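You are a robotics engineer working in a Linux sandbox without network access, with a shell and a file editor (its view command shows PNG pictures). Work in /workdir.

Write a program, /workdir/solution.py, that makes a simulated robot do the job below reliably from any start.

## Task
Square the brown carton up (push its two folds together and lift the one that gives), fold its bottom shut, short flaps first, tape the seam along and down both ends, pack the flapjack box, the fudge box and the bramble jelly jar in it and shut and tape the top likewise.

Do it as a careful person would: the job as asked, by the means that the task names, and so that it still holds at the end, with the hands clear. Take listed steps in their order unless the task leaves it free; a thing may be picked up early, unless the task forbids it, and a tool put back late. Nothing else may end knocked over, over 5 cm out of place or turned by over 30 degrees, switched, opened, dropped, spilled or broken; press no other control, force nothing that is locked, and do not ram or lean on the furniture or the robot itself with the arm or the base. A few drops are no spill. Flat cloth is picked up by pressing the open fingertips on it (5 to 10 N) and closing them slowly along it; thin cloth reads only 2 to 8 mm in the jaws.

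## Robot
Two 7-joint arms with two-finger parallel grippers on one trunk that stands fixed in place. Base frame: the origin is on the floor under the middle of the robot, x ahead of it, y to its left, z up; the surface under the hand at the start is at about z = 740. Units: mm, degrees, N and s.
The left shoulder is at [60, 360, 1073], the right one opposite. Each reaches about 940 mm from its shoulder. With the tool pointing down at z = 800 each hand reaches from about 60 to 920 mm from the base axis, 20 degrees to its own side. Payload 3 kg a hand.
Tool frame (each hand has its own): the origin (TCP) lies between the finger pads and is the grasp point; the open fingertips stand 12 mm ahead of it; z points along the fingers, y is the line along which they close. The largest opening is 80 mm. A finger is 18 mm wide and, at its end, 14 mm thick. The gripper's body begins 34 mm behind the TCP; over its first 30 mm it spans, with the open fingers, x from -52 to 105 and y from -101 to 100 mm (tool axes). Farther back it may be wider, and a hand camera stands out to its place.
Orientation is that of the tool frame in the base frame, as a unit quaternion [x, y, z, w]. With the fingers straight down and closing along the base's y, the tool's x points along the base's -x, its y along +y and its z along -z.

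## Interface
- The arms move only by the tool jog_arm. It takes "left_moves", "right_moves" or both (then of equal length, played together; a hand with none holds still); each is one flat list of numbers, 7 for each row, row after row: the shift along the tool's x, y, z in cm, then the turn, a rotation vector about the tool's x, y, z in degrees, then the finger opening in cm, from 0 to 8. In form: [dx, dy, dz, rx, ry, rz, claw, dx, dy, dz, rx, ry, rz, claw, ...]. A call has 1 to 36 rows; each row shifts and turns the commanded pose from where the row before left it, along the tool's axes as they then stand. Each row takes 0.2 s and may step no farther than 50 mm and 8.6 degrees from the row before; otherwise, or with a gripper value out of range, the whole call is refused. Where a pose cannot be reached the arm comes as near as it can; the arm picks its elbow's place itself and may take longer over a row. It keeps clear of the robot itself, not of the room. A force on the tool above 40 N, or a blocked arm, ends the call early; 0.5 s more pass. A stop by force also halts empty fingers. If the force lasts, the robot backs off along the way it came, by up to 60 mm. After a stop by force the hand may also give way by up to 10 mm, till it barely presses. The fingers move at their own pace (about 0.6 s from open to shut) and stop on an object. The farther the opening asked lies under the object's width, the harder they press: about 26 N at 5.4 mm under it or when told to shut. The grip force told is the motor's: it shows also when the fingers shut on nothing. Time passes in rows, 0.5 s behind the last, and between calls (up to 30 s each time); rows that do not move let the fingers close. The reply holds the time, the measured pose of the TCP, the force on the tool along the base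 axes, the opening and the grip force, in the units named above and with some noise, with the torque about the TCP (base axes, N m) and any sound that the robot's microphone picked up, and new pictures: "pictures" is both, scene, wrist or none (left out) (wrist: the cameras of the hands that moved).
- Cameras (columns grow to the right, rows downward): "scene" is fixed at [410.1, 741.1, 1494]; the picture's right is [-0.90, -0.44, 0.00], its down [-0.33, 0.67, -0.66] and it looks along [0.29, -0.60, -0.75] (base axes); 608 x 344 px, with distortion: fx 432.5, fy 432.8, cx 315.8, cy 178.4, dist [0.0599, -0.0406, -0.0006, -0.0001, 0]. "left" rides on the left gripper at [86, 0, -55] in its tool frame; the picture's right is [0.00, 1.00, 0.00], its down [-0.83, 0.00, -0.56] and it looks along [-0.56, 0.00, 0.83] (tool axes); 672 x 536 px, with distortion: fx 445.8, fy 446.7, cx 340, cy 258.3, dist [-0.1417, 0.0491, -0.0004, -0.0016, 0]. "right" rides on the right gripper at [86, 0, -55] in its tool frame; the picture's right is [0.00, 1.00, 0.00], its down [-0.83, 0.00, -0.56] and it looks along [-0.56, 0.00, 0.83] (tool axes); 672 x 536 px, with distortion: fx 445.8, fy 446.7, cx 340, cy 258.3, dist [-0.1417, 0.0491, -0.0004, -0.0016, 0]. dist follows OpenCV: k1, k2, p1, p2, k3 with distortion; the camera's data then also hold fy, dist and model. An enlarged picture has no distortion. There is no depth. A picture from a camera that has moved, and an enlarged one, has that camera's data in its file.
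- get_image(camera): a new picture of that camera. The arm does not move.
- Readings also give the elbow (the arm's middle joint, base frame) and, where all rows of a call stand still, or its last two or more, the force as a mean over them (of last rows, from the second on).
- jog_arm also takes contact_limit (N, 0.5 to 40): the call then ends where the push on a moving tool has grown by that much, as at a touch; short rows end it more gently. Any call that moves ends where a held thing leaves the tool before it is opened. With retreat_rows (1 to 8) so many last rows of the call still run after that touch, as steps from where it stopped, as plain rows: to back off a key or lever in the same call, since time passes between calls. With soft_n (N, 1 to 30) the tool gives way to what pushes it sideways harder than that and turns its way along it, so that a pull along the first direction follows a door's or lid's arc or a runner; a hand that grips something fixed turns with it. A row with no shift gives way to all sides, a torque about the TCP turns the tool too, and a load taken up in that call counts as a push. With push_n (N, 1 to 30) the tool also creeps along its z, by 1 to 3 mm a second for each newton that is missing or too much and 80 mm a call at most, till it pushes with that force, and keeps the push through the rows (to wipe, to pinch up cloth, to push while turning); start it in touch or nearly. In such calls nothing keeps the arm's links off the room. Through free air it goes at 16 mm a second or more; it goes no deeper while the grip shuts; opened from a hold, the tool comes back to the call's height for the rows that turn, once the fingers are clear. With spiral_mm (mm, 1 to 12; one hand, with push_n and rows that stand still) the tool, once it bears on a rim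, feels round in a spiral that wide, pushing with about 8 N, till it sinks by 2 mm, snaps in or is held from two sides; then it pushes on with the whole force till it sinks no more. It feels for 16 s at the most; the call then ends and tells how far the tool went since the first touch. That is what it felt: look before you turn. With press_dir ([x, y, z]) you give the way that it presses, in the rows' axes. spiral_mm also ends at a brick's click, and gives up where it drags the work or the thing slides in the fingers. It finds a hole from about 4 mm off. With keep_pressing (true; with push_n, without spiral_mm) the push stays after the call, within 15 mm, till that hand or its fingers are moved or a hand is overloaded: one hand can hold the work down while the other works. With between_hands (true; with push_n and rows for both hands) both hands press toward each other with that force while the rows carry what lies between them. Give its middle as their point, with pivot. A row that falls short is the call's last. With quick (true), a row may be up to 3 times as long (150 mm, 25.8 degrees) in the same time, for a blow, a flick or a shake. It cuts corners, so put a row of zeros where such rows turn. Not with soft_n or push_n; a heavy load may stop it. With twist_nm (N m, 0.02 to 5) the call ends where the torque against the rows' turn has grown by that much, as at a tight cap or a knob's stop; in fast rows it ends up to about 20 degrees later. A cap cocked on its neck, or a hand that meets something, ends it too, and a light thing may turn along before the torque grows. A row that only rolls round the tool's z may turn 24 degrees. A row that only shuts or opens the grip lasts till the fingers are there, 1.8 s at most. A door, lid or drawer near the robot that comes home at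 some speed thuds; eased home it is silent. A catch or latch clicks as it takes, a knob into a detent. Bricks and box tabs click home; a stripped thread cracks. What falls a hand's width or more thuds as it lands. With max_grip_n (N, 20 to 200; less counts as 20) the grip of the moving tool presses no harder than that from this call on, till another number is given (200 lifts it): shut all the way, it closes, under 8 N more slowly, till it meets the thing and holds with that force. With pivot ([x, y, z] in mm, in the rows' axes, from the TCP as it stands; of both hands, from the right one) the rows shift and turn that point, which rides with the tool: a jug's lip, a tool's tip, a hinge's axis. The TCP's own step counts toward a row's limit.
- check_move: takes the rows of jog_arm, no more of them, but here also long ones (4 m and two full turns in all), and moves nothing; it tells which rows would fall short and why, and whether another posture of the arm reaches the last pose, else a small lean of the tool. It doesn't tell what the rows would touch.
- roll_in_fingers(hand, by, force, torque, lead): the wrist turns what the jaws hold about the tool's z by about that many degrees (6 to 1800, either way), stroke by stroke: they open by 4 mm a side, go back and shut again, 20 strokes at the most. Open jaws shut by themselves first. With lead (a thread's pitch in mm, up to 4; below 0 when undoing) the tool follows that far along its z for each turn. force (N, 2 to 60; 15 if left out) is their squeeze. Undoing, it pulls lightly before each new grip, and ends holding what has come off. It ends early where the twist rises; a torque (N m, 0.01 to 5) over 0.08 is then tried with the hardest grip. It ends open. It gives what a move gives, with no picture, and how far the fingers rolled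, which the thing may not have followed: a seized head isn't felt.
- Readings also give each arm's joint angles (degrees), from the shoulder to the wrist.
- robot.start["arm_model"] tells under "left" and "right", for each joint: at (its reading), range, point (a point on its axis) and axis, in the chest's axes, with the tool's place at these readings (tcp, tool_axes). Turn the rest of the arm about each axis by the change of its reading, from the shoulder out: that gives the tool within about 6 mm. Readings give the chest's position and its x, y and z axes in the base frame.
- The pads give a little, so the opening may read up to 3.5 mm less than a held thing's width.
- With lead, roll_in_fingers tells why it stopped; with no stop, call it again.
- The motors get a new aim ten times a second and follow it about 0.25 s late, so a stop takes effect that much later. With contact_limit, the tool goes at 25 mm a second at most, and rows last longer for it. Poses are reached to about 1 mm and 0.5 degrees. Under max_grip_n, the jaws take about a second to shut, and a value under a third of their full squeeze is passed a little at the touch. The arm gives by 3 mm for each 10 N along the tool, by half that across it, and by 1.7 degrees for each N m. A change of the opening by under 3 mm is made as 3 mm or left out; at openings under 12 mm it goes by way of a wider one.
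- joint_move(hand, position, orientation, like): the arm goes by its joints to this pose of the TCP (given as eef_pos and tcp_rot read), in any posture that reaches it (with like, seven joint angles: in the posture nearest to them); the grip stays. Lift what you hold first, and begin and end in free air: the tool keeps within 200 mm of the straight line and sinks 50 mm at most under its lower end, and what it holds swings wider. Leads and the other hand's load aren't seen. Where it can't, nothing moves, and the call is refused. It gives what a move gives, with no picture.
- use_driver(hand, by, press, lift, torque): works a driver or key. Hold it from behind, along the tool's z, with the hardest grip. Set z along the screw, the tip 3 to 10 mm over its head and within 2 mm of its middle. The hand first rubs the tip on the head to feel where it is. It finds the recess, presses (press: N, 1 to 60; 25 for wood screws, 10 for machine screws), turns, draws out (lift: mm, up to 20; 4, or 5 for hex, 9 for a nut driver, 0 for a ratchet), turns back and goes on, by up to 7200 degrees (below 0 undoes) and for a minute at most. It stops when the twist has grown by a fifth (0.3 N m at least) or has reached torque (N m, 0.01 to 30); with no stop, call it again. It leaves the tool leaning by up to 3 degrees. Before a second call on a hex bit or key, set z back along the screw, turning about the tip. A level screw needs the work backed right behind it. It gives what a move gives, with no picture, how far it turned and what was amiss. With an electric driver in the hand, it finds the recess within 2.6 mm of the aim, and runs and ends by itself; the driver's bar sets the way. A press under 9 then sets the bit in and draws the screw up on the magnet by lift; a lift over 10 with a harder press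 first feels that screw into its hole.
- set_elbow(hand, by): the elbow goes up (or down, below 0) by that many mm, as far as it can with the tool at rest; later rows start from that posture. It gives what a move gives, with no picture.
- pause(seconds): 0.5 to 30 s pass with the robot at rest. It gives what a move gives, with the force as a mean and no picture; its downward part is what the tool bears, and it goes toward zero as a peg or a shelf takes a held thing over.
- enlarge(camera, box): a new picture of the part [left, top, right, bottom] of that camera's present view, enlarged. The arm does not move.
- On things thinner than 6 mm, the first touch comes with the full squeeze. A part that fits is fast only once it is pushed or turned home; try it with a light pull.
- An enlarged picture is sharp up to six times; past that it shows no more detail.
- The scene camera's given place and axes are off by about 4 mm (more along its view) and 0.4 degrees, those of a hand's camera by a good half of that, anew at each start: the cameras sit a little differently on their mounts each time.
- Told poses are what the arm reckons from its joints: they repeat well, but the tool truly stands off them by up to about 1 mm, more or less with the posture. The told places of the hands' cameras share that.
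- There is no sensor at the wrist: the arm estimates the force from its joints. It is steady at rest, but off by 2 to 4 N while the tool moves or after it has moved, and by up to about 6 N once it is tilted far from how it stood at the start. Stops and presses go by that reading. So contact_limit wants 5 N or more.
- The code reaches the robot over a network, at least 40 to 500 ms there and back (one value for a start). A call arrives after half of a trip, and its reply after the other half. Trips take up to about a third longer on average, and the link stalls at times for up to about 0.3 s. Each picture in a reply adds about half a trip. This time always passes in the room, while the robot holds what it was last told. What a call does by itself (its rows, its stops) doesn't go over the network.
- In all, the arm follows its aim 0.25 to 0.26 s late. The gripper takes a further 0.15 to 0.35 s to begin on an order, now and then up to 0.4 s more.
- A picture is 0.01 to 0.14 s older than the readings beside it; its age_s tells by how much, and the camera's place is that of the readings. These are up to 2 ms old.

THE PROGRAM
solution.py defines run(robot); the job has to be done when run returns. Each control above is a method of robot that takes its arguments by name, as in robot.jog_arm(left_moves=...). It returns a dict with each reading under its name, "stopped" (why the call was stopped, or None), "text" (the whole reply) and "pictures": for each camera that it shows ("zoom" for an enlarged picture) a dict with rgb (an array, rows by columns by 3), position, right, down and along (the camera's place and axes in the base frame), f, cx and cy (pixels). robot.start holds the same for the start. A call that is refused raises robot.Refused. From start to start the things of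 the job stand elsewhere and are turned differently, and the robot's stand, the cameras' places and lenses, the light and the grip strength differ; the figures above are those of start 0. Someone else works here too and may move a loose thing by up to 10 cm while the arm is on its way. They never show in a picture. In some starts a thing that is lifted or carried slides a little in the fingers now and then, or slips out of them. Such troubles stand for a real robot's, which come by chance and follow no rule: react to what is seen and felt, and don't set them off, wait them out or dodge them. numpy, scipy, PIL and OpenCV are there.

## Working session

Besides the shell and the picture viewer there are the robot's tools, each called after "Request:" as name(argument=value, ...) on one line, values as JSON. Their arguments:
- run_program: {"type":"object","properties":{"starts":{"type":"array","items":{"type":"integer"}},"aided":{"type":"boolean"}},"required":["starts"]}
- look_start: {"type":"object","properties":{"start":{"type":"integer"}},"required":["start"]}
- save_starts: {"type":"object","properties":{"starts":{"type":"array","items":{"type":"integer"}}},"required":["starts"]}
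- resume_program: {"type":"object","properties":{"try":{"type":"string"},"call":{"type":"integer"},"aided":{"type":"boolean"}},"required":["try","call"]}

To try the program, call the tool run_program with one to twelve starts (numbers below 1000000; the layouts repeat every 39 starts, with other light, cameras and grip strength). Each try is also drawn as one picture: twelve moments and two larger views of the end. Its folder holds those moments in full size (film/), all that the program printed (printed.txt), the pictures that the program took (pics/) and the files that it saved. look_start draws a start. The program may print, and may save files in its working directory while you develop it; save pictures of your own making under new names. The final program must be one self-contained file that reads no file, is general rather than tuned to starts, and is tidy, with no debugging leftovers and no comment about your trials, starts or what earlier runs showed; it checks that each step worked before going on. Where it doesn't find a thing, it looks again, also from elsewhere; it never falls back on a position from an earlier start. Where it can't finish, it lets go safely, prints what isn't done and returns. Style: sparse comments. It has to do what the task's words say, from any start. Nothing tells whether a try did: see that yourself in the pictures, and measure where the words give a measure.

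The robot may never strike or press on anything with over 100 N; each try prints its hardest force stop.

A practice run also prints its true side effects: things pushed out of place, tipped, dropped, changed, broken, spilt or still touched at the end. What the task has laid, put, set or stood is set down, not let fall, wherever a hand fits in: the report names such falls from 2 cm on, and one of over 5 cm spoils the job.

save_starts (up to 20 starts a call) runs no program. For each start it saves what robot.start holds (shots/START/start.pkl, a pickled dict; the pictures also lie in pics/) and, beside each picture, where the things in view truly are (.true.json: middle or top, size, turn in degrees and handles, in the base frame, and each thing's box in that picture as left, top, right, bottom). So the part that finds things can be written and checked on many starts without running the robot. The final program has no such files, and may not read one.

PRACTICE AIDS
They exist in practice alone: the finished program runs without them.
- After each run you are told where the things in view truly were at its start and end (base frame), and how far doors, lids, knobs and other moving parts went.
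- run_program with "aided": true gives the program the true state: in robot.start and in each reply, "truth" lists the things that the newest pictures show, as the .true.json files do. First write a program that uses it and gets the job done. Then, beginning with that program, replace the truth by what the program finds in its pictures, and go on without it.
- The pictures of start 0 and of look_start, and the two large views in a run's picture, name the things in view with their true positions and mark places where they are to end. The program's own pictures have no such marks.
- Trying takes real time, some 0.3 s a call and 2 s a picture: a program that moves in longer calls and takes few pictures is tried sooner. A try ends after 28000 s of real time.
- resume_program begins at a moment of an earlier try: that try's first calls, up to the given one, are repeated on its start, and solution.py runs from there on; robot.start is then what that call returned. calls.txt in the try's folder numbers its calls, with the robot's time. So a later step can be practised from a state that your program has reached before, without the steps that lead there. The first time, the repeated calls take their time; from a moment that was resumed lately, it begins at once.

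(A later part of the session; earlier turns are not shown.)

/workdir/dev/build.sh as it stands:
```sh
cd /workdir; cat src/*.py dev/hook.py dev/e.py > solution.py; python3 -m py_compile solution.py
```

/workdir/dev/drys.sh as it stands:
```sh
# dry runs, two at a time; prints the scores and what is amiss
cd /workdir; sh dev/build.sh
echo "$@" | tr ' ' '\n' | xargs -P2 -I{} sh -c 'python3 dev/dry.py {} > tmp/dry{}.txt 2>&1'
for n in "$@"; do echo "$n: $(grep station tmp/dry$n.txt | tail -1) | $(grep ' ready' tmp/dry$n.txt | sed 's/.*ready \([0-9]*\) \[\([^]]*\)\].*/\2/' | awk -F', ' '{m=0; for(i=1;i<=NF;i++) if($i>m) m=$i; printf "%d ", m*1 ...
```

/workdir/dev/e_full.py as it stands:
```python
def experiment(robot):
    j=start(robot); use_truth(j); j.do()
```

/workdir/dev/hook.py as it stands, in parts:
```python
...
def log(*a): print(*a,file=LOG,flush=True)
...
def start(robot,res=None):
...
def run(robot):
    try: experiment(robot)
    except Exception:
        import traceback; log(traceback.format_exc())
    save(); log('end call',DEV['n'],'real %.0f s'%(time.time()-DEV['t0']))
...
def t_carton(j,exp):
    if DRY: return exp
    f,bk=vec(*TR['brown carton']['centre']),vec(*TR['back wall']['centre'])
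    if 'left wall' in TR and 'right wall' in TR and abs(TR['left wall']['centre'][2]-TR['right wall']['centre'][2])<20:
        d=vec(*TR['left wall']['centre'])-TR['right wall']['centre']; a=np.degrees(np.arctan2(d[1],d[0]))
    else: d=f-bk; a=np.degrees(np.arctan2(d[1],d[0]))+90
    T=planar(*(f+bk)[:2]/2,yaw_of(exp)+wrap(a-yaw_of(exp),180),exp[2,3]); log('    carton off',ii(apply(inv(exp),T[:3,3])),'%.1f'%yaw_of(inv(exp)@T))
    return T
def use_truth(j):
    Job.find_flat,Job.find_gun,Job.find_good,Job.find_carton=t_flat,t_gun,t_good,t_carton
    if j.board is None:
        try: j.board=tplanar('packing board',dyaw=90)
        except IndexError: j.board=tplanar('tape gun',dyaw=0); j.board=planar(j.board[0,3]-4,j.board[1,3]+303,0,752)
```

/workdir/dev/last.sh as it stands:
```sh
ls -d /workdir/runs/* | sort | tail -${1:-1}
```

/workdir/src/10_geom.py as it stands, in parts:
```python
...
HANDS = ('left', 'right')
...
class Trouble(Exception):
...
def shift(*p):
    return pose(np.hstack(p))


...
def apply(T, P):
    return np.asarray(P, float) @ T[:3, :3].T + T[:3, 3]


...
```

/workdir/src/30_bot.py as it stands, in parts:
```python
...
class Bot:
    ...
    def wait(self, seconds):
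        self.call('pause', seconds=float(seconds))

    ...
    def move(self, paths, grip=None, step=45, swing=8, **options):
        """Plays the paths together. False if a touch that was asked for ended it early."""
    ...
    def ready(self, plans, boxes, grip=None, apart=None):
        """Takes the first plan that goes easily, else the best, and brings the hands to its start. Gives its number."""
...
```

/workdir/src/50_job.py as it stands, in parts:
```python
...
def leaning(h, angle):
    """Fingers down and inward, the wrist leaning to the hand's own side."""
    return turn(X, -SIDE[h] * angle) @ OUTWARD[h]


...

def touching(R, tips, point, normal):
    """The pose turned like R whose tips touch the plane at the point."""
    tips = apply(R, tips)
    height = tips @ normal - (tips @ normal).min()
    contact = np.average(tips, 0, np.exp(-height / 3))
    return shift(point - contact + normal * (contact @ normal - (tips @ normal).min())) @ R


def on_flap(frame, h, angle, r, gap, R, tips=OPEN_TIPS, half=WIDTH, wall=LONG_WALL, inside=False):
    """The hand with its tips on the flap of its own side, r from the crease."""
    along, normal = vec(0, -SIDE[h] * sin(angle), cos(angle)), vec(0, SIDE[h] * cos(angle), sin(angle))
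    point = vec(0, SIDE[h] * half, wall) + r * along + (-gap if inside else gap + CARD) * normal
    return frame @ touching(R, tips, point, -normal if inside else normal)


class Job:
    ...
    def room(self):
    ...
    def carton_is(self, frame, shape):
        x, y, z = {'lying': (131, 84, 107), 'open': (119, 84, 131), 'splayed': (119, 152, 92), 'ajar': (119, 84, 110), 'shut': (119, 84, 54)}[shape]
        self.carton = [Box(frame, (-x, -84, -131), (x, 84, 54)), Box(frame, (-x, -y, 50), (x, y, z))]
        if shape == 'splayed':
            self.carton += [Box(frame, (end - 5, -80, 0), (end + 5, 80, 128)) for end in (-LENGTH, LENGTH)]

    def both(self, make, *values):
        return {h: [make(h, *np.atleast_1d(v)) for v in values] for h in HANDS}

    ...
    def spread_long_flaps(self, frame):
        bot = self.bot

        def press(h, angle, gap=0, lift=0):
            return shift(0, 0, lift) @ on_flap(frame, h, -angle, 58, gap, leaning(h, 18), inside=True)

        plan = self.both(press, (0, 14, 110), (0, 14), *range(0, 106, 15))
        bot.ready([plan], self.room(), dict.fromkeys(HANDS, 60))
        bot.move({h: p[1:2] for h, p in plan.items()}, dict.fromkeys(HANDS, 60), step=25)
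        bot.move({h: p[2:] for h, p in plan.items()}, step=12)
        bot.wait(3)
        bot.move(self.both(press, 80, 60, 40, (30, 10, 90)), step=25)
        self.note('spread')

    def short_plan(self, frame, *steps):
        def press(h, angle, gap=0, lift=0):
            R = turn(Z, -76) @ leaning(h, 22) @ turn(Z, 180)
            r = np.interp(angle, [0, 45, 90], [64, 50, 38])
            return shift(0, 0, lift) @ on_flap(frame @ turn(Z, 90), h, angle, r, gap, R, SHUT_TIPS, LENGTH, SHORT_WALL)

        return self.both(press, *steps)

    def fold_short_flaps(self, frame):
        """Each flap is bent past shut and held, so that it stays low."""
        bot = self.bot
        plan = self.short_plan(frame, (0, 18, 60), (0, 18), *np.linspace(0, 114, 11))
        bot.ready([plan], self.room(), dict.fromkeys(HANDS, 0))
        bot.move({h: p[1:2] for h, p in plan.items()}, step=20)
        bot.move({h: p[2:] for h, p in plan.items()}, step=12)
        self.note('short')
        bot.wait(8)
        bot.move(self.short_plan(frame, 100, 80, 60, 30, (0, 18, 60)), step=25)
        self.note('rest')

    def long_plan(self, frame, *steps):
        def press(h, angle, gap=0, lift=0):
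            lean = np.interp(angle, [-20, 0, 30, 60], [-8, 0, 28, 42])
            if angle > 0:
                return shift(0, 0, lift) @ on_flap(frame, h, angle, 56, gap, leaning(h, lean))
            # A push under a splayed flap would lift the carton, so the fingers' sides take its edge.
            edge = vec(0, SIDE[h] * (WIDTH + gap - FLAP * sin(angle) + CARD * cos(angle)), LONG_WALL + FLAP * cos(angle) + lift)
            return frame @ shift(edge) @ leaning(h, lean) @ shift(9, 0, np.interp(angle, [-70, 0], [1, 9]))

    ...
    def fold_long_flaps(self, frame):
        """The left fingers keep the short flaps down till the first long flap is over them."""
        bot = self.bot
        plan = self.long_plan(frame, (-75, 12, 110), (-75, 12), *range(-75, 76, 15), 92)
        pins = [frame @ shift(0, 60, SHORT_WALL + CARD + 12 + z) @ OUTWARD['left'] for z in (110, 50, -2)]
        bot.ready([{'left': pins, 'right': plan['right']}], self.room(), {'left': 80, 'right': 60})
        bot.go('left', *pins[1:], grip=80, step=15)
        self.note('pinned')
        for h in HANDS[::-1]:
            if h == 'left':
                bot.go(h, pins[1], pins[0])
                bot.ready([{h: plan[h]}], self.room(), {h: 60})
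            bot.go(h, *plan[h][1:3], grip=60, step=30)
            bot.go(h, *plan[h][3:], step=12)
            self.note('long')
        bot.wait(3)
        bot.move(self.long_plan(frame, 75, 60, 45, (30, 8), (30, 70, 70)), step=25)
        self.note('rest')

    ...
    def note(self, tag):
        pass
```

```bash
cd /workdir && for n in 30 1 13; do echo == $n; grep -v "ready\|station\|File\|Traceback" runs/041_start$n/log.txt | sed -n '8,36p' | cut -c1-210; done
```

```text
== 30
    carton off (1,-1,0) 0.0
15 58s squeezed l e(0,6,-2) F(1,11,-1) r e(0,-6,0) F(0,-11,-1) | br(-28,90,119) ba(-28,-73,119) 51.0 90 lw=90
16 65s turned l e(2,6,-2) F(4,9,-1) r e(-1,-6,-1) F(-6,-12,-1) | br(-4,87,135) ba(-54,-69,137) 162.0 90 lw=90
17 66s down l e(-1,0,-1) F(-1,-1,0) r e(0,0,1) F(-1,-2,-2) | br(-4,87,131) ba(-54,-69,131) 162.0 90 lw=90
    carton off (1,-1,0) 0.2
24 89s spread l e(-1,0,0) F(0,0,-3) r e(0,0,1) F(-1,1,-2) | br(-3,87,131) ba(-54,-69,131) 162.0 90 bbf=-60 fbf=-61 lw=89
    carton off (0,0,0) -0.3
28 106s short l e(0,0,2) F(-2,0,4) r e(1,0,3) F(4,-2,5) | br(-2,86,131) ba(-53,-70,131) 164.0 90 bbf=-60 fbf=-60 lbf=106 lw=88
30 118s rest l e(0,0,0) F(0,0,-3) r e(0,0,0) F(1,-1,-1) | br(-3,87,131) ba(-52,-69,131) 165.0 90 bbf=-60 fbf=-60 lbf=63 lw=88
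33 130s pinned l e(0,-1,1) F(0,2,-1) r e(0,0,0) F(2,1,0) | br(1,87,131) ba(-48,-69,131) 165.0 90 bbf=-60 fbf=-60 lbf=90 lw=88
35 137s long l e(0,0,1) F(0,2,0) r e(1,-2,4) F(-1,-4,6) | br(6,102,131) ba(-42,-55,131) 162.0 90 bbf=86 fbf=-60 ftf=4 lbf=90 lw=91
39 147s long l e(0,-1,10) F(-3,2,22) r e(0,0,2) F(-1,-1,3) | br(-13,43,131) ba(-63,-113,131) 162.0 90 bbf=70 btf=2 fbf=59 lbf=89 lw=90
41 153s rest l e(0,0,1) F(-1,-1,-2) r e(0,0,1) F(1,0,-2) | br(-17,33,131) ba(-68,-123,131) 162.0 90 bbf=36 btf=2 fbf=13 lbf=86 lw=90
46 164s gun 21.8 26.8 l e(0,0,1) F(0,0,-1) r e(0,0,0) F(2,0,-5) | br(-17,33,131) ba(-68,-123,131) 162.0 90 bbf=36 btf=2 fbf=13 lbf=86 lw=90
    carton off (3,-56,0) 0.0
49 171s held l e(-1,-1,4) F(0,-2,6) r e(0,0,0) F(0,0,-5) | br(-4,72,126) ba(-57,-81,146) 161.0 83 bbf=64 fbf=61 ftf=15 lbf=88 lw=90
52 180s press l e(-2,-1,4) F(-1,0,0) r e(1,-2,1) F(5,0,-2) | br(-4,72,126) ba(-59,-81,146) 161.0 83 bbf=65 fbf=61 ftf=14 lbf=88 lw=90
53 182s rise l e(-2,-1,4) F(-2,1,0) r e(0,0,0) F(4,0,-2) | br(-4,72,126) ba(-60,-81,145) 160.0 83 bbf=65 fbf=62 ftf=14 lbf=88 lw=90
54 188s over l e(-2,0,3) F(-4,1,-3) r e(2,-2,7) F(10,-2,12) | br(0,72,129) ba(-74,-74,131) 155.0 89 bbf=61 fbf=60 ftf=15 lbf=89 lw=88
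  ! 55 jog_arm stopped in row 21 (left hand): the force on the tool passed its limit at 50 N (the readings are from after the {}
    try: experiment(robot)
         ~~~~~~~~~~^^^^^^^
    j=start(robot); use_truth(j); j.do()
                                  ~~~~^^
    self.close(self.open_up(LONG_WALL + FLAP))
    ~~~~~~~~~~^^^^^^^^^^^^^^^^^^^^^^^^^^^^^^^^
    self.tape(self.find_carton(frame))
    ~~~~~~~~~^^^^^^^^^^^^^^^^^^^^^^^^^
    bot.go('left', *step[:-1], grip=70, step=30)
== 1
    carton off (0,3,0) 0.0
15 58s squeezed l e(-2,6,-1) F(-2,13,0) r e(1,-6,0) F(0,-10,-1) | br(-30,95,118) ba(-29,-68,119) 95.0 90 lw=90
16 64s turned l e(0,7,-2) F(3,13,-2) r e(-2,-6,-1) F(-4,-11,0) | br(-6,87,135) ba(-55,-69,138) 163.0 89 lw=90
17 66s down l e(-2,1,-1) F(0,1,-2) r e(-1,0,0) F(-1,1,-1) | br(-5,88,131) ba(-55,-68,131) 162.0 90 lw=90
    carton off (0,0,0) 0.2
24 89s spread l e(0,0,0) F(0,1,-2) r e(0,0,0) F(0,-1,-4) | br(-5,88,131) ba(-55,-68,131) 162.0 90 bbf=-60 fbf=-60 lw=90
    carton off (0,0,0) -0.0
28 105s short l e(0,-1,2) F(-2,1,3) r e(0,0,3) F(2,-1,2) | br(-5,87,131) ba(-56,-68,131) 164.0 90 bbf=-60 fbf=-60 lbf=105 lw=88
30 116s rest l e(0,1,0) F(-1,1,-2) r e(0,0,-1) F(1,-1,-2) | br(-5,89,131) ba(-55,-67,131) 165.0 90 bbf=-60 fbf=-60 lbf=62 lw=88
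33 128s pinned l e(0,0,1) F(1,1,0) r e(0,0,0) F(0,-2,-3) | br(-4,88,131) ba(-54,-68,131) 165.0 90 bbf=-60 fbf=-60 lbf=90 lw=88
35 135s long l e(0,0,1) F(2,2,-1) r e(0,-1,3) F(0,-4,4) | br(2,104,131) ba(-48,-52,131) 162.0 90 bbf=86 fbf=-60 ftf=5 lbf=90 lw=90
39 144s long l e(0,-1,12) F(-2,1,29) r e(-1,0,1) F(1,-1,-1) | br(-12,60,131) ba(-63,-96,131) 162.0 90 bbf=85 btf=4 fbf=69 ftf=-2 lbf=89 lw=90
41 150s rest l e(0,1,1) F(1,-1,-3) r e(0,0,0) F(0,0,-2) | br(-21,31,131) ba(-71,-124,131) 162.0 90 bbf=42 btf=2 fbf=23 ftf=-1 lbf=86 lw=90
46 162s gun 22.0 24.5 l e(0,0,0) F(0,0,-3) r e(0,0,0) F(2,-1,-6) | br(-21,32,131) ba(-71,-124,131) 162.0 90 bbf=42 btf=2 fbf=23 ftf=-1 lbf=86 lw=90
    carton off (2,-58,0) -0.0
49 169s held l e(0,0,4) F(-1,-2,8) r e(0,0,0) F(1,-1,-7) | br(-10,85,131) ba(-49,-74,131) 166.0 90 bbf=61 fbf=90 ftf=2 lbf=90 lw=90
52 177s press l e(-1,0,3) F(-2,1,1) r e(2,-2,1) F(6,0,1) | br(-10,86,131) ba(-56,-72,131) 166.0 90 bbf=61 fbf=90 ftf=2 lbf=90 lw=88
53 179s rise l e(-1,0,3) F(-3,1,1) r e(1,-1,-1) F(2,-1,-1) | br(-10,85,131) ba(-57,-72,131) 166.0 90 bbf=61 fbf=90 ftf=2 lbf=90 lw=88
54 185s over l e(-1,1,4) F(-3,2,0) r e(2,-2,7) F(8,-3,15) | br(-10,86,131) ba(-58,-71,131) 165.0 90 bbf=61 fbf=90 ftf=2 lbf=90 lw=88
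58 203s along l e(2,0,9) F(2,1,12) r e(-1,0,-1) F(0,1,2) | br(-59,176,131) ba(-130,29,131) 156.0 90 bbf=78 btf=1 fbf=90 ftf=2 lbf=90 lw=88
59 204s in l e(2,0,9) F(2,1,12) r e(0,0,0) F(1,0,2) | br(-59,176,131) ba(-130,29,131) 156.0 90 bbf=78 btf=1 fbf=90 ftf=2 lbf=90 lw=88
60 206s down l e(2,0,9) F(2,1,12) r e(0,0,0) F(1,0,3) | br(-59,176,131) ba(-130,29,131) 156.0 90 bbf=78 btf=1 fbf=90 ftf=1 lbf=90 lw=88
61 210s cut l e(2,0,9) F(2,1,12) r e(0,0,0) F(1,1,2) | br(-59,176,131) ba(-130,29,131) 156.0 90 bbf=78 btf=1 fbf=90 ftf=1 lbf=90 lw=88
63 213s taped l e(-1,0,1) F(1,2,-9) r e(0,0,0) F(0,1,2) | br(-60,175,131) ba(-131,28,131) 156.0 90 bbf=45 btf=1 fbf=47 lbf=88 lw=88
69 225s gun back l e(0,0,0) F(2,1,-8) r e(0,0,0) F(1,-1,3) | br(-60,175,131) ba(-131,28,131) 156.0 90 bbf=45 btf=1 fbf=47 lbf=88 lw=88
    carton off (-91,67,0) -7.8
    try: experiment(robot)
         ~~~~~~~~~~^^^^^^^
    j=start(robot); use_truth(j); j.do()
== 13
    carton off (0,0,0) 0.0
15 68s squeezed l e(1,6,-1) F(1,11,-1) r e(0,-6,0) F(-3,-12,2) | br(-56,93,118) ba(-57,-71,119) -88.0 90 lw=90
16 74s turned l e(1,6,-1) F(3,10,2) r e(0,-7,-1) F(-4,-12,1) | br(-32,87,136) ba(-82,-69,137) 162.0 90 lw=90
17 76s down l e(0,0,-1) F(0,-2,-2) r e(0,0,0) F(0,2,0) | br(-32,87,131) ba(-82,-69,131) 162.0 90 lw=90
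    carton off (1,-1,0) 0.2
24 99s spread l e(0,0,0) F(-2,0,-1) r e(0,0,0) F(-1,0,3) | br(-32,88,131) ba(-83,-68,131) 162.0 90 bbf=-60 fbf=-60 lw=90
    carton off (-1,1,0) -0.3
28 115s short l e(0,0,3) F(-5,0,8) r e(1,0,4) F(2,-1,8) | br(-31,88,131) ba(-81,-68,131) 164.0 90 bbf=-60 fbf=-60 lbf=105 lw=88 rbf=107
30 126s rest l e(0,1,0) F(-1,0,0) r e(0,1,-1) F(-1,0,1) | br(-31,89,131) ba(-79,-68,131) 165.0 90 bbf=-60 fbf=-60 lbf=62 lw=88 rbf=64
33 138s pinned l e(0,0,1) F(-2,1,6) r e(0,0,0) F(0,2,3) | br(-25,87,131) ba(-75,-69,131) 165.0 90 bbf=-60 fbf=-60 lbf=90 lw=88 rbf=90
35 145s long l e(0,0,1) F(-1,2,5) r e(1,-1,4) F(-2,-5,8) | br(-19,104,131) ba(-68,-52,131) 162.0 90 bbf=87 fbf=-60 ftf=4 lbf=90 lw=90 rbf=90
39 156s long l e(0,0,1) F(-1,2,2) r e(0,0,1) F(-1,0,4) | br(-37,44,131) ba(-88,-112,131) 162.0 90 bbf=72 btf=2 fbf=-48 lbf=89 lw=90 rbf=89
41 162s rest l e(0,0,1) F(-1,0,-1) r e(-1,0,1) F(-1,-1,1) | br(-40,33,131) ba(-91,-123,131) 162.0 90 bbf=33 btf=1 fbf=-48 lbf=85 lw=90 rbf=86
46 173s gun 22.0 29.4 l e(0,0,0) F(-1,2,1) r e(0,-1,-1) F(2,1,-4) | br(-40,33,131) ba(-91,-123,131) 162.0 90 bbf=33 btf=1 fbf=-48 lbf=85 lw=90 rbf=86
    carton off (9,-55,0) 0.0
49 180s held l e(0,0,4) F(-2,3,12) r e(0,0,0) F(1,1,-2) | br(-40,31,131) ba(-92,-124,131) 162.0 90 bbf=90 btf=4 fbf=-48 lbf=90 lw=90 rbf=90
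52 189s press l e(-1,0,4) F(-2,0,0) r e(1,-1,1) F(6,-2,0) | br(-46,34,132) ba(-92,-123,131) 163.0 90 bbf=90 btf=4 fbf=-48 lbf=90 lw=91 rbf=90
53 191s rise l e(-1,0,4) F(-2,1,0) r e(1,-1,-1) F(6,-3,-1) | br(-46,34,132) ba(-92,-123,131) 163.0 90 bbf=90 btf=4 fbf=-48 lbf=90 lw=91 rbf=90
54 197s over l e(-1,0,4) F(-1,0,0) r e(0,1,1) F(1,0,7) | br(-46,34,131) ba(-92,-123,131) 163.0 90 bbf=90 btf=3 fbf=-48 lbf=90 lw=91 rbf=90
58 215s along l e(0,0,2) F(1,-2,-9) r e(0,0,-1) F(1,0,1) | br(-46,34,131) ba(-90,-124,131) 163.0 90 bbf=48 btf=2 fbf=-51 lbf=90 lw=91 rbf=90
59 216s in l e(0,0,2) F(2,-3,-9) r e(-2,1,-1) F(-4,2,0) | br(-43,34,131) ba(-79,-126,131) 165.0 90 bbf=47 btf=1 fbf=-51 lbf=90 lw=92 rbf=90
60 218s down l e(0,0,2) F(2,-3,-9) r e(-1,0,-1) F(-4,2,2) | br(-42,34,131) ba(-77,-126,131) 165.0 90 bbf=47 btf=1 fbf=-51 lbf=90 lw=92 rbf=90
61 222s cut l e(0,0,2) F(1,-2,-9) r e(0,0,0) F(-3,0,-2) | br(-42,34,131) ba(-77,-126,131) 165.0 90 bbf=47 btf=1 fbf=-51 lbf=90 lw=92 rbf=90
63 226s taped l e(0,-1,1) F(0,-1,-12) r e(0,0,0) F(0,1,0) | br(-42,34,131) ba(-77,-126,131) 165.0 90 bbf=45 btf=1 fbf=-51 lbf=89 lw=92 rbf=84
69 238s gun back l e(0,0,1) F(1,-2,-12) r e(1,0,1) F(1,1,6) | br(-42,34,131) ba(-77,-126,131) 165.0 90 bbf=45 btf=1 fbf=-51 lbf=89 lw=92 rbf=84
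    carton off (16,-54,0) 5.7
73 250s squeezed l e(3,11,-2) F(3,20,-10) r e(-1,-10,-1) F(-3,-20,2) | br(-39,28,137) ba(-70,-133,137) 167.0 90 bbf=45 btf=1 fbf=-170 lbf=89 lw=92 rbf=84
74 256s turned l e(2,11,-1) F(5,19,-6) r e(0,-10,1) F(-5,-19,5) | br(-27,80,122) ba(-75,-76,120) 12.0 89 bbf=41 btf=1 fbf=-170 lbf=88 lw=92 rbf=84
75 258s down l e(-1,1,1) F(-1,2,-7) r e(0,-1,0) F(0,-1,0) | br(-27,76,119) ba(-75,-80,118) 73.0 89 bbf=39 btf=1 fbf=-165 lbf=88 lw=92 rbf=84
```

```bash
cd /workdir
cat > dev/e.py <<'EOF'
def experiment(robot):
    j=start(robot,('041_start1',24)); use_truth(j); bot=j.bot
    frame=j.find_carton(j.station@shift(0,0,130.5)); j.carton_is(frame,'splayed')
    plan = j.short_plan(frame, (0, 18, 60), (0, 18), *np.linspace(0, 121, 11))
    bot.ready([plan], j.room(), dict.fromkeys(HANDS, 0))
    bot.move({h: p[1:2] for h, p in plan.items()}, step=20)
    bot.move({h: p[2:] for h, p in plan.items()}, step=12)
    for t in (15,30,30,60):
        for k in range(max(1,t//30)): bot.wait(min(t,30))
        j.note('held %d'%t)
        bot.move(j.short_plan(frame, 100, 80, 66), step=25); j.note('rest')
        bot.move(j.short_plan(frame, 80,100,121), step=25)
EOF
sh dev/build.sh
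```

```text
(no output)
```

Request:
resume_program(try="041_start1", call=24, aided=true)

```text
start 1: the program ran to its end; ended at 253 s after 17 calls; force stops 0; side effects: treat box left bottom is still touched; treat box right bottom is still touched; picture: runs/042_start1/film.png
truly, at the start (base frame, mm): brown carton middle [620.0, 108.0, 754.0], turned -90.0 degrees; flapjack box middle [620.0, 368.0, 772.0], turned 131.0 degrees; brown carton inside top [576.0, 107.0, 835.0], turned -90.0 degrees; fudge box middle [513.0, 354.0, 770.0], turned -106.0 degrees; bramble jelly jar middle [755.0, 349.0, 783.0], turned -71.0 degrees; brown carton back bottom flap middle [530.0, -53.0, 763.0], turned to 0.0 degrees (shut 90.0, open 0.0); brown carton back wall middle [622.0, -52.0, 763.0], turned to 178.0 degrees (shut 90.0, open 0.0); brown carton front bottom flap middle [529.0, 107.0, 754.0], turned to 0.0 degrees (shut 90.0, open 0.0); packing board middle [621.0, 8.0, 746.0], turned -90.0 degrees; brown carton left bottom flap middle [533.0, 142.0, 760.0], turned to 0.0 degrees (shut 90.0, open 0.0); brown carton back top flap middle [713.0, -51.0, 763.0], turned to 0.0 degrees (shut 90.0, open 0.0); brown carton left wall middle [620.0, 143.0, 760.0], turned to 2.0 degrees (shut 90.0, open 0.0); blue tape gun middle [627.0, -295.0, 781.0], turned 5.0 degrees; brown carton front top flap middle [712.0, 108.0, 754.0], turned to 0.0 degrees (shut 90.0, open 0.0); brown carton left top flap middle [708.0, 144.0, 760.0], turned to 0.0 degrees (shut 90.0, open 0.0); fruit bowl middle [350.0, 789.0, 817.0], turned 180.0 degrees
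truly, at the end (base frame, mm): brown carton middle [619.0, 98.0, 883.0], turned 164.0 degrees; flapjack box middle [620.0, 368.0, 772.0], turned 131.0 degrees; fudge box middle [513.0, 354.0, 770.0], turned -106.0 degrees; bramble jelly jar middle [755.0, 349.0, 783.0], turned -71.0 degrees; brown carton right bottom flap middle [517.0, 40.0, 913.0], turned to 115.7 degrees (shut 90.0, open 0.0); brown carton left bottom flap middle [671.0, 0.0, 915.0], turned to 112.4 degrees (shut 90.0, open 0.0); brown carton right wall middle [482.0, 52.0, 883.0], turned to 87.7 degrees (shut 90.0, open 0.0); brown carton left wall middle [707.0, -11.0, 883.0], turned to 87.7 degrees (shut 90.0, open 0.0); brown carton back wall middle [569.0, -58.0, 883.0], turned to 92.3 degrees (shut 90.0, open 0.0); brown carton front bottom flap middle [629.0, 132.0, 955.0], turned to -59.7 degrees (shut 90.0, open 0.0); brown carton right top flap middle [482.0, 52.0, 796.0], turned to 0.1 degrees (shut 90.0, open 0.0); brown carton left top flap middle [707.0, -11.0, 796.0], turned to 0.0 degrees (shut 90.0, open 0.0); brown carton back top flap middle [569.0, -58.0, 792.0], turned to 0.3 degrees (shut 90.0, open 0.0); brown carton front top flap middle [619.0, 97.0, 792.0], turned to 0.9 degrees (shut 90.0, open 0.0); packing board middle [621.0, 8.0, 746.0], turned -90.0 degrees; carton leaflet middle [944.0, 240.0, 873.0], turned -99.0 degrees
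truly, parts that move: brown carton back bottom flap turns from 90 (shut) to 0 (open) degrees: 0 at the start, -106 to 0 on the way, -59.5 at the end; brown carton back wall turns from 90 (shut) to 0 (open) degrees: 178 at the start, 47.1 to 178 on the way, 92.3 at the end; brown carton front bottom flap turns from 90 (shut) to 0 (open) degrees: 0 at the start, -106.2 to 0 on the way, -59.7 at the end; brown carton left bottom flap turns from 90 (shut) to 0 (open) degrees: 0 at the start, 0 to 112.8 on the way, 112.4 at the end; brown carton back top flap turns from 90 (shut) to 0 (open) degrees: 0 at the start, 0 to 0.4 on the way, 0.3 at the end; brown carton left wall turns from 90 (shut) to 0 (open) degrees: 2 at the start, 2 to 132.9 on the way, 87.7 at the end; brown carton front top flap turns from 90 (shut) to 0 (open) degrees: 0 at the start, 0 to 0.9 on the way, 0.9 at the end; brown carton left top flap turns from 90 (shut) to 0 (open) degrees: 0 at the start, 0 to 0 on the way, 0 at the end
```

```bash
cd /workdir && cat $(sh dev/last.sh)/log.txt | cut -c1-200
```

```text
    carton off (0,0,0) 0.2
    ready 0 [0.18] [('r', None), ('l', array([ -6., -18.,  36., 138.,  39.,  53.,  92.]))]
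29 120s held 15 l e(0,0,2) F(-1,1,3) r e(0,0,3) F(2,-2,3) | br(-4,88,131) ba(-56,-68,131) 164.0 90 bbf=-60 fbf=-60 lbf=112 lw=88
30 121s rest l e(-1,0,0) F(0,1,-3) r e(0,0,0) F(2,-1,-2) | br(-4,88,131) ba(-54,-67,131) 164.0 90 bbf=-60 fbf=-60 lbf=67 lw=88
32 153s held 30 l e(1,0,2) F(0,-1,1) r e(-1,0,2) F(2,0,1) | br(-4,88,131) ba(-55,-67,131) 164.0 90 bbf=-60 fbf=-60 lbf=113 lw=88
33 154s rest l e(0,1,-1) F(0,0,-3) r e(0,0,0) F(0,-1,-2) | br(-4,89,131) ba(-54,-67,131) 165.0 90 bbf=-60 fbf=-60 lbf=67 lw=88
35 186s held 30 l e(1,0,1) F(-1,-1,2) r e(-1,1,2) F(3,1,1) | br(-4,89,131) ba(-54,-67,131) 164.0 90 bbf=-60 fbf=-60 lbf=113 lw=88
36 188s rest l e(0,1,0) F(0,0,-4) r e(0,0,0) F(1,0,-3) | br(-3,89,131) ba(-53,-67,131) 165.0 90 bbf=-60 fbf=-60 lbf=68 lw=88
39 250s held 60 l e(1,1,2) F(1,0,1) r e(-1,1,2) F(1,-1,2) | br(-1,89,131) ba(-51,-66,131) 164.0 90 bbf=-60 fbf=-60 lbf=112 lw=88
40 251s rest l e(-1,0,0) F(1,1,-4) r e(0,-1,0) F(1,-1,-2) | br(-2,90,131) ba(-51,-66,131) 165.0 90 bbf=-60 fbf=-60 lbf=68 lw=88
end call 41 real 415 s
```

```bash
cd /workdir
cp dev/e_full.py dev/e.py; python3 - <<'EOF'
s=open('src/50_job.py').read()
a=s.index("def touching("); b=s.index("def on_flap")
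s=s[:a]+'''def touching(R, tips, point, normal):
    """The pose turned like R whose tips lie round the point, the nearest of them on the plane."""
    tips = apply(R, tips)
    middle = tips.mean(0)
    return shift(point - middle - normal * ((tips - middle) @ normal).min()) @ R


'''+s[b:]
s=s.replace("r = np.interp(angle, [0, 45, 90], [64, 50, 38])","r = np.interp(angle, [0, 45, 90, 120], [64, 52, 40, 42])")
s=s.replace("*np.linspace(0, 114, 11))","*np.linspace(0, 116, 11))")
s=s.replace("""        self.note('short')
        bot.wait(8)
""","""        self.note('short')
""")
s=s.replace("""        bot.wait(3)
        bot.move(self.both(press, 80""","""        bot.move(self.both(press, 80""")
s=s.replace("on_flap(frame, h, angle, 56, gap, leaning(h, lean))","on_flap(frame, h, angle, np.interp(angle, [30, 90], [68, 54]), gap, leaning(h, lean))")
s=s.replace("(-75, 12, 110), (-75, 12), *range(-75, 76, 15), 92)","(-75, 22, 110), (-75, 22), *range(-75, 76, 15), 95)")
s=s.replace("for z in (110, 50, -2)]","for z in (110, 50, -21)]")
s=s.replace("""        bot.wait(3)
        bot.move(self.long_plan""","""        bot.move(self.long_plan""")
open('src/50_job.py','w').write(s)
s=open('dev/hook.py').read()
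s=s.replace("import traceback; log(traceback.format_exc())","import traceback; log(*[l for l in traceback.format_exc().splitlines() if 'File' in l or l[0]!=' '][-4:])")
s=s.replace("    return T\ndef use_truth","    if np.linalg.norm((T-exp)[:2,3])>25: raise Trouble('carton moved')\n    return T\ndef use_truth")
open('dev/hook.py','w').write(s)
EOF
sh dev/drys.sh 30 1
```

```text
30:     station -30 10 -18 0.98 | 10 7 10 6 10 10 10 10 10 10 9 6 10 10 10 8 10 10 10 10 10 10 6 10 10 10 10 9 10 
1:     station -30 10 -18 1.00 | 10 7 10 6 10 10 10 10 10 10 9 6 10 10 7 8 10 7 10 10 7 10 6 10 10 10 10 10 10 
```

Request:
run_program(starts=[30,1,13], aided=true)

```text
start 30: the program ran to its end; ended at 312 s after 103 calls; force stops 0; side effects: fudge box was let fall 3 cm into its place; picture: runs/043_start30/film.png
truly, at the start (base frame, mm): brown carton middle [632.0, 126.0, 754.0], turned -90.0 degrees; flapjack box middle [642.0, 387.0, 772.0], turned 146.0 degrees; brown carton inside top [587.0, 126.0, 835.0], turned -90.0 degrees; fudge box middle [484.0, 296.0, 770.0], turned 45.0 degrees; bramble jelly jar middle [773.0, 326.0, 783.0], turned 125.0 degrees; brown carton back wall middle [632.0, -34.0, 763.0], turned to 178.0 degrees (shut 90.0, open 0.0); brown carton back bottom flap middle [541.0, -34.0, 763.0], turned to 0.0 degrees (shut 90.0, open 0.0); brown carton back top flap middle [723.0, -34.0, 763.0], turned to 0.0 degrees (shut 90.0, open 0.0); packing board middle [632.0, 26.0, 746.0], turned -90.0 degrees; brown carton front bottom flap middle [541.0, 126.0, 754.0], turned to 0.0 degrees (shut 90.0, open 0.0); brown carton left wall middle [632.0, 161.0, 760.0], turned to 2.0 degrees (shut 90.0, open 0.0); brown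 carton front top flap middle [723.0, 126.0, 754.0], turned to 0.0 degrees (shut 90.0, open 0.0); brown carton left bottom flap middle [545.0, 161.0, 760.0], turned to 0.0 degrees (shut 90.0, open 0.0); brown carton left top flap middle [719.0, 161.0, 760.0], turned to 0.0 degrees (shut 90.0, open 0.0); blue tape gun middle [636.0, -277.0, 781.0], turned 5.0 degrees; apple middle [398.0, 754.0, 827.0], turned -160.0 degrees
truly, at the end (base frame, mm): brown carton middle [624.0, 112.0, 804.0], turned -18.0 degrees; flapjack box middle [594.0, 41.0, 776.0], turned -108.0 degrees; brown carton inside top [599.0, 35.0, 760.0], turned -18.0 degrees; fudge box middle [485.0, 297.0, 770.0], turned 45.0 degrees; bramble jelly jar middle [773.0, 326.0, 783.0], turned 125.0 degrees; brown carton front top flap middle [634.0, 143.0, 880.0], turned to -52.1 degrees (shut 90.0, open 0.0); brown carton left top flap middle [488.0, 71.0, 892.0], turned to 0.0 degrees (shut 90.0, open 0.0); brown carton left wall middle [488.0, 71.0, 804.0], turned to 89.9 degrees (shut 90.0, open 0.0); brown carton left bottom flap middle [527.0, 58.0, 757.0], turned to 89.8 degrees (shut 90.0, open 0.0); brown carton front bottom flap middle [612.0, 74.0, 754.0], turned to 90.1 degrees (shut 90.0, open 0.0); brown carton back top flap middle [564.0, -74.0, 880.0], turned to -52.5 degrees (shut 90.0, open 0.0); packing board middle [632.0, 26.0, 746.0], turned -90.0 degrees; brown carton back bottom flap middle [586.0, -5.0, 754.0], turned to 90.0 degrees (shut 90.0, open 0.0); brown carton back wall middle [574.0, -43.0, 804.0], turned to 90.1 degrees (shut 90.0, open 0.0); brown carton right bottom flap middle [672.0, 11.0, 757.0], turned to 89.8 degrees (shut 90.0, open 0.0); brown carton right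 top flap middle [710.0, -2.0, 892.0], turned to 0.2 degrees (shut 90.0, open 0.0)
truly, parts that move: brown carton back wall turns from 90 (shut) to 0 (open) degrees: 178 at the start, 46.6 to 178 on the way, 90.1 at the end; brown carton back bottom flap turns from 90 (shut) to 0 (open) degrees: 0 at the start, -106.2 to 90.3 on the way, 90 at the end; brown carton back top flap turns from 90 (shut) to 0 (open) degrees: 0 at the start, -104.2 to 2.1 on the way, -52.5 at the end; brown carton front bottom flap turns from 90 (shut) to 0 (open) degrees: 0 at the start, -105.6 to 90.2 on the way, 90.1 at the end; brown carton left wall turns from 90 (shut) to 0 (open) degrees: 2 at the start, 2 to 133.4 on the way, 89.9 at the end; brown carton front top flap turns from 90 (shut) to 0 (open) degrees: 0 at the start, -103.1 to 1.5 on the way, -52.1 at the end; brown carton left bottom flap turns from 90 (shut) to 0 (open) degrees: 0 at the start, 0 to 100.2 on the way, 89.8 at the end; brown carton left top flap turns from 90 (shut) to 0 (open) degrees: 0 at the start, 0 to 0 on the way, 0 at the end

start 1: the program ran to its end; ended at 210 s after 66 calls; force stops 0; side effects: treat box on the floor; picture: runs/043_start1/film.png
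truly, at the start (base frame, mm): brown carton middle [620.0, 108.0, 754.0], turned -90.0 degrees; flapjack box middle [620.0, 368.0, 772.0], turned 131.0 degrees; brown carton inside top [576.0, 107.0, 835.0], turned -90.0 degrees; fudge box middle [513.0, 354.0, 770.0], turned -106.0 degrees; bramble jelly jar middle [755.0, 349.0, 783.0], turned -71.0 degrees; brown carton back bottom flap middle [530.0, -53.0, 763.0], turned to 0.0 degrees (shut 90.0, open 0.0); brown carton back wall middle [622.0, -52.0, 763.0], turned to 178.0 degrees (shut 90.0, open 0.0); brown carton front bottom flap middle [529.0, 107.0, 754.0], turned to 0.0 degrees (shut 90.0, open 0.0); packing board middle [621.0, 8.0, 746.0], turned -90.0 degrees; brown carton left bottom flap middle [533.0, 142.0, 760.0], turned to 0.0 degrees (shut 90.0, open 0.0); brown carton back top flap middle [713.0, -51.0, 763.0], turned to 0.0 degrees (shut 90.0, open 0.0); brown carton left wall middle [620.0, 143.0, 760.0], turned to 2.0 degrees (shut 90.0, open 0.0); blue tape gun middle [627.0, -295.0, 781.0], turned 5.0 degrees; brown carton front top flap middle [712.0, 108.0, 754.0], turned to 0.0 degrees (shut 90.0, open 0.0); brown carton left top flap middle [708.0, 144.0, 760.0], turned to 0.0 degrees (shut 90.0, open 0.0); fruit bowl middle [350.0, 789.0, 817.0], turned 180.0 degrees
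truly, at the end (base frame, mm): brown carton middle [273.0, 197.0, 148.0], turned -166.0 degrees; flapjack box middle [620.0, 368.0, 772.0], turned 131.0 degrees; fudge box middle [513.0, 354.0, 770.0], turned -106.0 degrees; bramble jelly jar middle [755.0, 349.0, 783.0], turned -71.0 degrees; blue tape gun middle [631.0, -295.0, 781.0], turned 5.0 degrees; packing board middle [621.0, 8.0, 746.0], turned -90.0 degrees; carton leaflet middle [944.0, 240.0, 873.0], turned -99.0 degrees
truly, parts that move: brown carton back bottom flap turns from 90 (shut) to 0 (open) degrees: 0 at the start, -105.5 to 90.3 on the way, 90.3 at the end; brown carton back wall turns from 90 (shut) to 0 (open) degrees: 178 at the start, 47 to 178 on the way, 90.2 at the end; brown carton front bottom flap turns from 90 (shut) to 0 (open) degrees: 0 at the start, -105.5 to 90.2 on the way, 90.2 at the end; brown carton left bottom flap turns from 90 (shut) to 0 (open) degrees: 0 at the start, 0 to 100 on the way, 90 at the end; brown carton back top flap turns from 90 (shut) to 0 (open) degrees: 0 at the start, 0 to 1.9 on the way, 0.2 at the end; brown carton left wall turns from 90 (shut) to 0 (open) degrees: 2 at the start, 2 to 133 on the way, 89.8 at the end; brown carton front top flap turns from 90 (shut) to 0 (open) degrees: 0 at the start, -0.7 to 1.7 on the way, 1.7 at the end; brown carton left top flap turns from 90 (shut) to 0 (open) degrees: 0 at the start, 0 to 0 on the way, 0 at the end

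start 13: the program ran to its end; ended at 164 s after 47 calls; force stops 0; side effects: treat box back bottom is still touched; treat box front bottom is still touched; treat gun is still touched; picture: runs/043_start13/film.png
truly, at the start (base frame, mm): brown carton middle [679.0, 151.0, 754.0], turned -90.0 degrees; flapjack box middle [609.0, 433.0, 772.0], turned 30.0 degrees; brown carton inside top [634.0, 151.0, 835.0], turned -90.0 degrees; fudge box middle [561.0, 316.0, 770.0], turned -77.0 degrees; bramble jelly jar middle [809.0, 404.0, 783.0], turned 106.0 degrees; brown carton back bottom flap middle [588.0, -10.0, 763.0], turned to 0.0 degrees (shut 90.0, open 0.0); brown carton right bottom flap middle [593.0, -45.0, 757.0], turned to -0.0 degrees (shut 90.0, open 0.0); brown carton back wall middle [680.0, -9.0, 763.0], turned to 178.0 degrees (shut 90.0, open 0.0); packing board middle [679.0, 51.0, 746.0], turned -90.0 degrees; brown carton front bottom flap middle [587.0, 150.0, 754.0], turned to 0.0 degrees (shut 90.0, open 0.0); brown carton left bottom flap middle [591.0, 185.0, 760.0], turned to 0.0 degrees (shut 90.0, open 0.0); brown carton back top flap middle [771.0, -8.0, 763.0], turned to 0.0 degrees (shut 90.0, open 0.0); brown carton left wall middle [678.0, 186.0, 760.0], turned to 2.0 degrees (shut 90.0, open 0.0); brown carton front top flap middle [770.0, 151.0, 754.0], turned to 0.0 degrees (shut 90.0, open 0.0); brown carton left top flap middle [766.0, 187.0, 760.0], turned to 0.0 degrees (shut 90.0, open 0.0); blue tape gun middle [685.0, -252.0, 781.0], turned 5.0 degrees
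truly, at the end (base frame, mm): brown carton middle [661.0, 128.0, 883.0], turned 161.0 degrees; flapjack box middle [609.0, 433.0, 772.0], turned 30.0 degrees; brown carton inside top [634.0, 51.0, 928.0], turned 161.0 degrees; fudge box middle [561.0, 316.0, 770.0], turned -77.0 degrees; bramble jelly jar middle [809.0, 404.0, 783.0], turned 106.0 degrees; brown carton right bottom flap middle [560.0, 76.0, 930.0], turned to 89.7 degrees (shut 90.0, open 0.0); blue tape gun middle [685.0, -252.0, 1041.0], turned 5.0 degrees; brown carton back bottom flap middle [616.0, 13.0, 934.0], turned to 89.8 degrees (shut 90.0, open 0.0); brown carton front bottom flap middle [647.0, 90.0, 935.0], turned to 89.3 degrees (shut 90.0, open 0.0); brown carton right wall middle [521.0, 90.0, 883.0], turned to 88.5 degrees (shut 90.0, open 0.0); brown carton back wall middle [603.0, -25.0, 883.0], turned to 91.5 degrees (shut 90.0, open 0.0); brown carton left bottom flap middle [704.0, 27.0, 930.0], turned to 89.7 degrees (shut 90.0, open 0.0); brown carton right top flap middle [522.0, 90.0, 796.0], turned to 0.1 degrees (shut 90.0, open 0.0); brown carton back top flap middle [603.0, -25.0, 792.0], turned to 0.9 degrees (shut 90.0, open 0.0); brown carton front top flap middle [660.0, 127.0, 792.0], turned to 1.3 degrees (shut 90.0, open 0.0); brown carton left wall middle [742.0, 13.0, 883.0], turned to 88.5 degrees (shut 90.0, open 0.0)
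truly, parts that move: brown carton back bottom flap turns from 90 (shut) to 0 (open) degrees: 0 at the start, -105.6 to 90 on the way, 89.8 at the end; brown carton right bottom flap turns from 90 (shut) to 0 (open) degrees: -0 at the start, -0 to 111.3 on the way, 89.7 at the end; brown carton back wall turns from 90 (shut) to 0 (open) degrees: 178 at the start, 47.1 to 178 on the way, 91.5 at the end; brown carton front bottom flap turns from 90 (shut) to 0 (open) degrees: 0 at the start, -105.2 to 90 on the way, 89.3 at the end; brown carton left bottom flap turns from 90 (shut) to 0 (open) degrees: 0 at the start, 0 to 101 on the way, 89.7 at the end; brown carton back top flap turns from 90 (shut) to 0 (open) degrees: 0 at the start, 0 to 1.8 on the way, 0.9 at the end; brown carton left wall turns from 90 (shut) to 0 (open) degrees: 2 at the start, 2 to 132.9 on the way, 88.5 at the end; brown carton front top flap turns from 90 (shut) to 0 (open) degrees: 0 at the start, -0.9 to 1.3 on the way, 1.3 at the end
```

```bash
cd /workdir && cat > dev/lg.sh <<'EOF'
# lg.sh RUN_DIR FROM_CALL TO_CALL: the log without the planner's lines
awk -v a=$2 -v b=${3:-9999} '/^[0-9]+ /{n=$1} /^  ! /{n=$2} n>=a&&n<=b' runs/$1/log.txt | grep -v "ready\|station" | sed 's/ ba([^)]*)//; s/ e(/(/g; s/ F(/F(/g' | cut -c1-${4:-170}
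EOF
sh dev/lg.sh 043_start30 26
```

```text
27 102s short l(0,1,3)F(-5,0,5) r(1,0,6)F(3,1,8) | br(-5,87,131) 162.0 90 bbf=-53 fbf=-53 lbf=100 lw=89
28 104s rest l(-1,1,0)F(0,-1,-4) r(-1,-1,-1)F(0,0,-2) | br(-5,87,131) 162.0 90 bbf=-53 fbf=-53 lbf=50 lw=89
31 116s pinned l(0,0,3)F(-4,1,6) r(0,-1,1)F(2,1,-2) | br(16,78,131) 162.0 90 bbf=-53 fbf=-53 lbf=83 lw=88
33 123s long l(0,-1,2)F(-1,-1,2) r(0,0,4)F(2,2,7) | br(16,77,131) 162.0 90 bbf=90 btf=1 fbf=-54 lbf=90 lw=88
37 133s long l(-1,-2,3)F(-2,-4,6) r(1,0,4)F(3,2,5) | br(13,77,131) 162.0 90 bbf=90 btf=1 fbf=90 lbf=90 lw=89
38 136s rest l(0,1,0)F(-1,0,-2) r(0,-2,1)F(0,0,0) | br(11,74,131) 161.0 90 bbf=44 btf=1 fbf=38 ftf=1 lbf=86 lw=90
43 147s gun 21.8 26.7 l(0,0,0)F(0,0,-2) r(0,0,0)F(1,2,-4) | br(11,74,131) 161.0 90 bbf=43 btf=1 fbf=37 ftf=1 lbf=86 lw=90
    carton off (20,-7,0) -0.4
46 154s held l(1,0,6)F(0,-1,11) r(0,0,0)F(0,2,-4) | br(11,74,131) 161.0 90 bbf=90 btf=1 fbf=90 ftf=1 lbf=90 lw=90
49 163s press l(0,1,5)F(-2,1,0) r(2,-2,2)F(8,-1,1) | br(11,75,131) 161.0 90 bbf=90 fbf=90 ftf=1 lbf=90 lw=90
  ! 50 jog_arm  {'heard': 'rip'}
50 164s rise l(0,1,5)F(-4,1,1) r(1,-1,0)F(6,-1,0) | br(11,75,131) 161.0 90 bbf=90 fbf=90 ftf=1 lbf=90 lw=90
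  ! 51 jog_arm  {'heard': 'rip, rip, rip'}
51 171s over l(0,1,5)F(-2,1,0) r(0,1,2)F(1,0,7) | br(11,75,131) 161.0 90 bbf=90 fbf=90 ftf=1 lbf=90 lw=90
  ! 54 jog_arm  {'heard': 'rip, rip, rip, rip, rip'}
55 188s along l(1,1,5)F(-2,-1,-4) r(-1,0,-1)F(2,2,0) | br(11,75,131) 161.0 90 bbf=90 fbf=90 ftf=1 lbf=90 lw=90
  ! 56 jog_arm  {'heard': 'rip'}
56 190s in l(2,1,5)F(2,-2,-6) r(-3,1,-1)F(-6,4,1) | br(13,75,131) 161.0 90 bbf=90 fbf=90 ftf=2 lbf=90 lw=90
  ! 57 jog_arm  {'heard': 'rip'}
57 192s down l(2,1,5)F(3,-2,-6) r(-3,1,0)F(-5,4,1) | br(13,75,131) 162.0 90 bbf=90 fbf=90 ftf=2 lbf=90 lw=90
  ! 58 jog_arm  {'heard': 'snap'}
58 196s cut l(2,1,5)F(1,-1,-5) r(-1,0,0)F(0,4,-2) | br(13,75,131) 162.0 90 bbf=90 fbf=90 ftf=2 lbf=90 lw=90
60 199s taped l(0,1,1)F(-1,-1,-13) r(0,0,-1)F(1,1,0) | br(12,75,131) 162.0 90 bbf=90 fbf=90 ftf=1 lbf=90 lw=90
66 212s gun back l(0,0,1)F(0,-1,-12) r(0,-1,0)F(2,0,4) | br(12,75,131) 162.0 90 bbf=90 fbf=90 ftf=1 lbf=90 lw=90
    carton off (19,-7,0) -0.5
70 223s squeezed l(1,7,0)F(3,12,1) r(-2,-5,0)F(-6,-11,5) | br(12,76,132) 162.0 90 bbf=90 fbf=90 lbf=90 lw=90
71 229s turned l(2,7,0)F(5,11,1) r(-1,-5,-1)F(-6,-11,2) | br(-4,88,126) -75.0 91 bbf=90 fbf=90 lbf=90 lw=90
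72 231s down l(0,0,0)F(0,-1,1) r(0,0,1)F(0,0,0) | br(-4,88,119) -108.0 90 bbf=90 fbf=90 lbf=90 lw=90
    carton off (0,0,0) -0.1
77 244s squeezed l(0,7,0)F(5,11,-2) r(-1,-6,0)F(-7,-12,4) | br(-4,88,119) -105.0 90 bbf=90 fbf=90 lbf=90 lw=90
78 250s turned l(1,7,0)F(5,11,0) r(-2,-6,-2)F(-6,-8,0) | br(-6,88,61) -18.0 90 bbf=90 fbf=90 lbf=90 lw=90
79 252s down l(-1,0,1)F(0,-2,0) r(0,1,0)F(-2,4,1) | br(-5,87,52) -18.0 90 bbf=90 fbf=90 lbf=90 lw=90
    carton off (0,-1,0) -0.2
85 271s spread l(0,1,1)F(0,0,-3) r(0,0,0)F(0,0,-2) | br(-8,86,52) -18.0 90 bbf=90 btf=-52 fbf=90 ftf=-52 lbf=90 lw=90
    carton off (-2,-2,0) 0.3
91 286s flapjack box 49.9 l(-1,0,0)F(-1,0,-6) r(0,-1,0)F(0,2,-1) | br(-8,86,52) -18.0 90 bbf=90 btf=-52 fbf=90 ftf=-52 lbf=90 lw=90
94 294s down l(-1,0,0)F(1,1,-4) r(0,0,0)F(1,3,-3) | br(-8,86,52) -18.0 90 bbf=90 btf=-52 fbf=90 ftf=-52 lbf=90 lw=90
97 299s packed l(0,0,0)F(0,2,-4) r(0,0,0)F(1,2,-2) | br(-8,86,52) -18.0 90 bbf=90 btf=-52 fbf=90 ftf=-52 lbf=90 lw=90
  ! 103 jog_arm stopped in row 4 (left hand): the held thing left the tool; the commanded pose is now the measured one {}
  File "solution.py", line 627, in carry   File "solution.py", line 278, in go   File "solution.py", line 274, in move <run_path>.Trouble: a move was stopped: stopped in 
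end call 103 real 594 s
```

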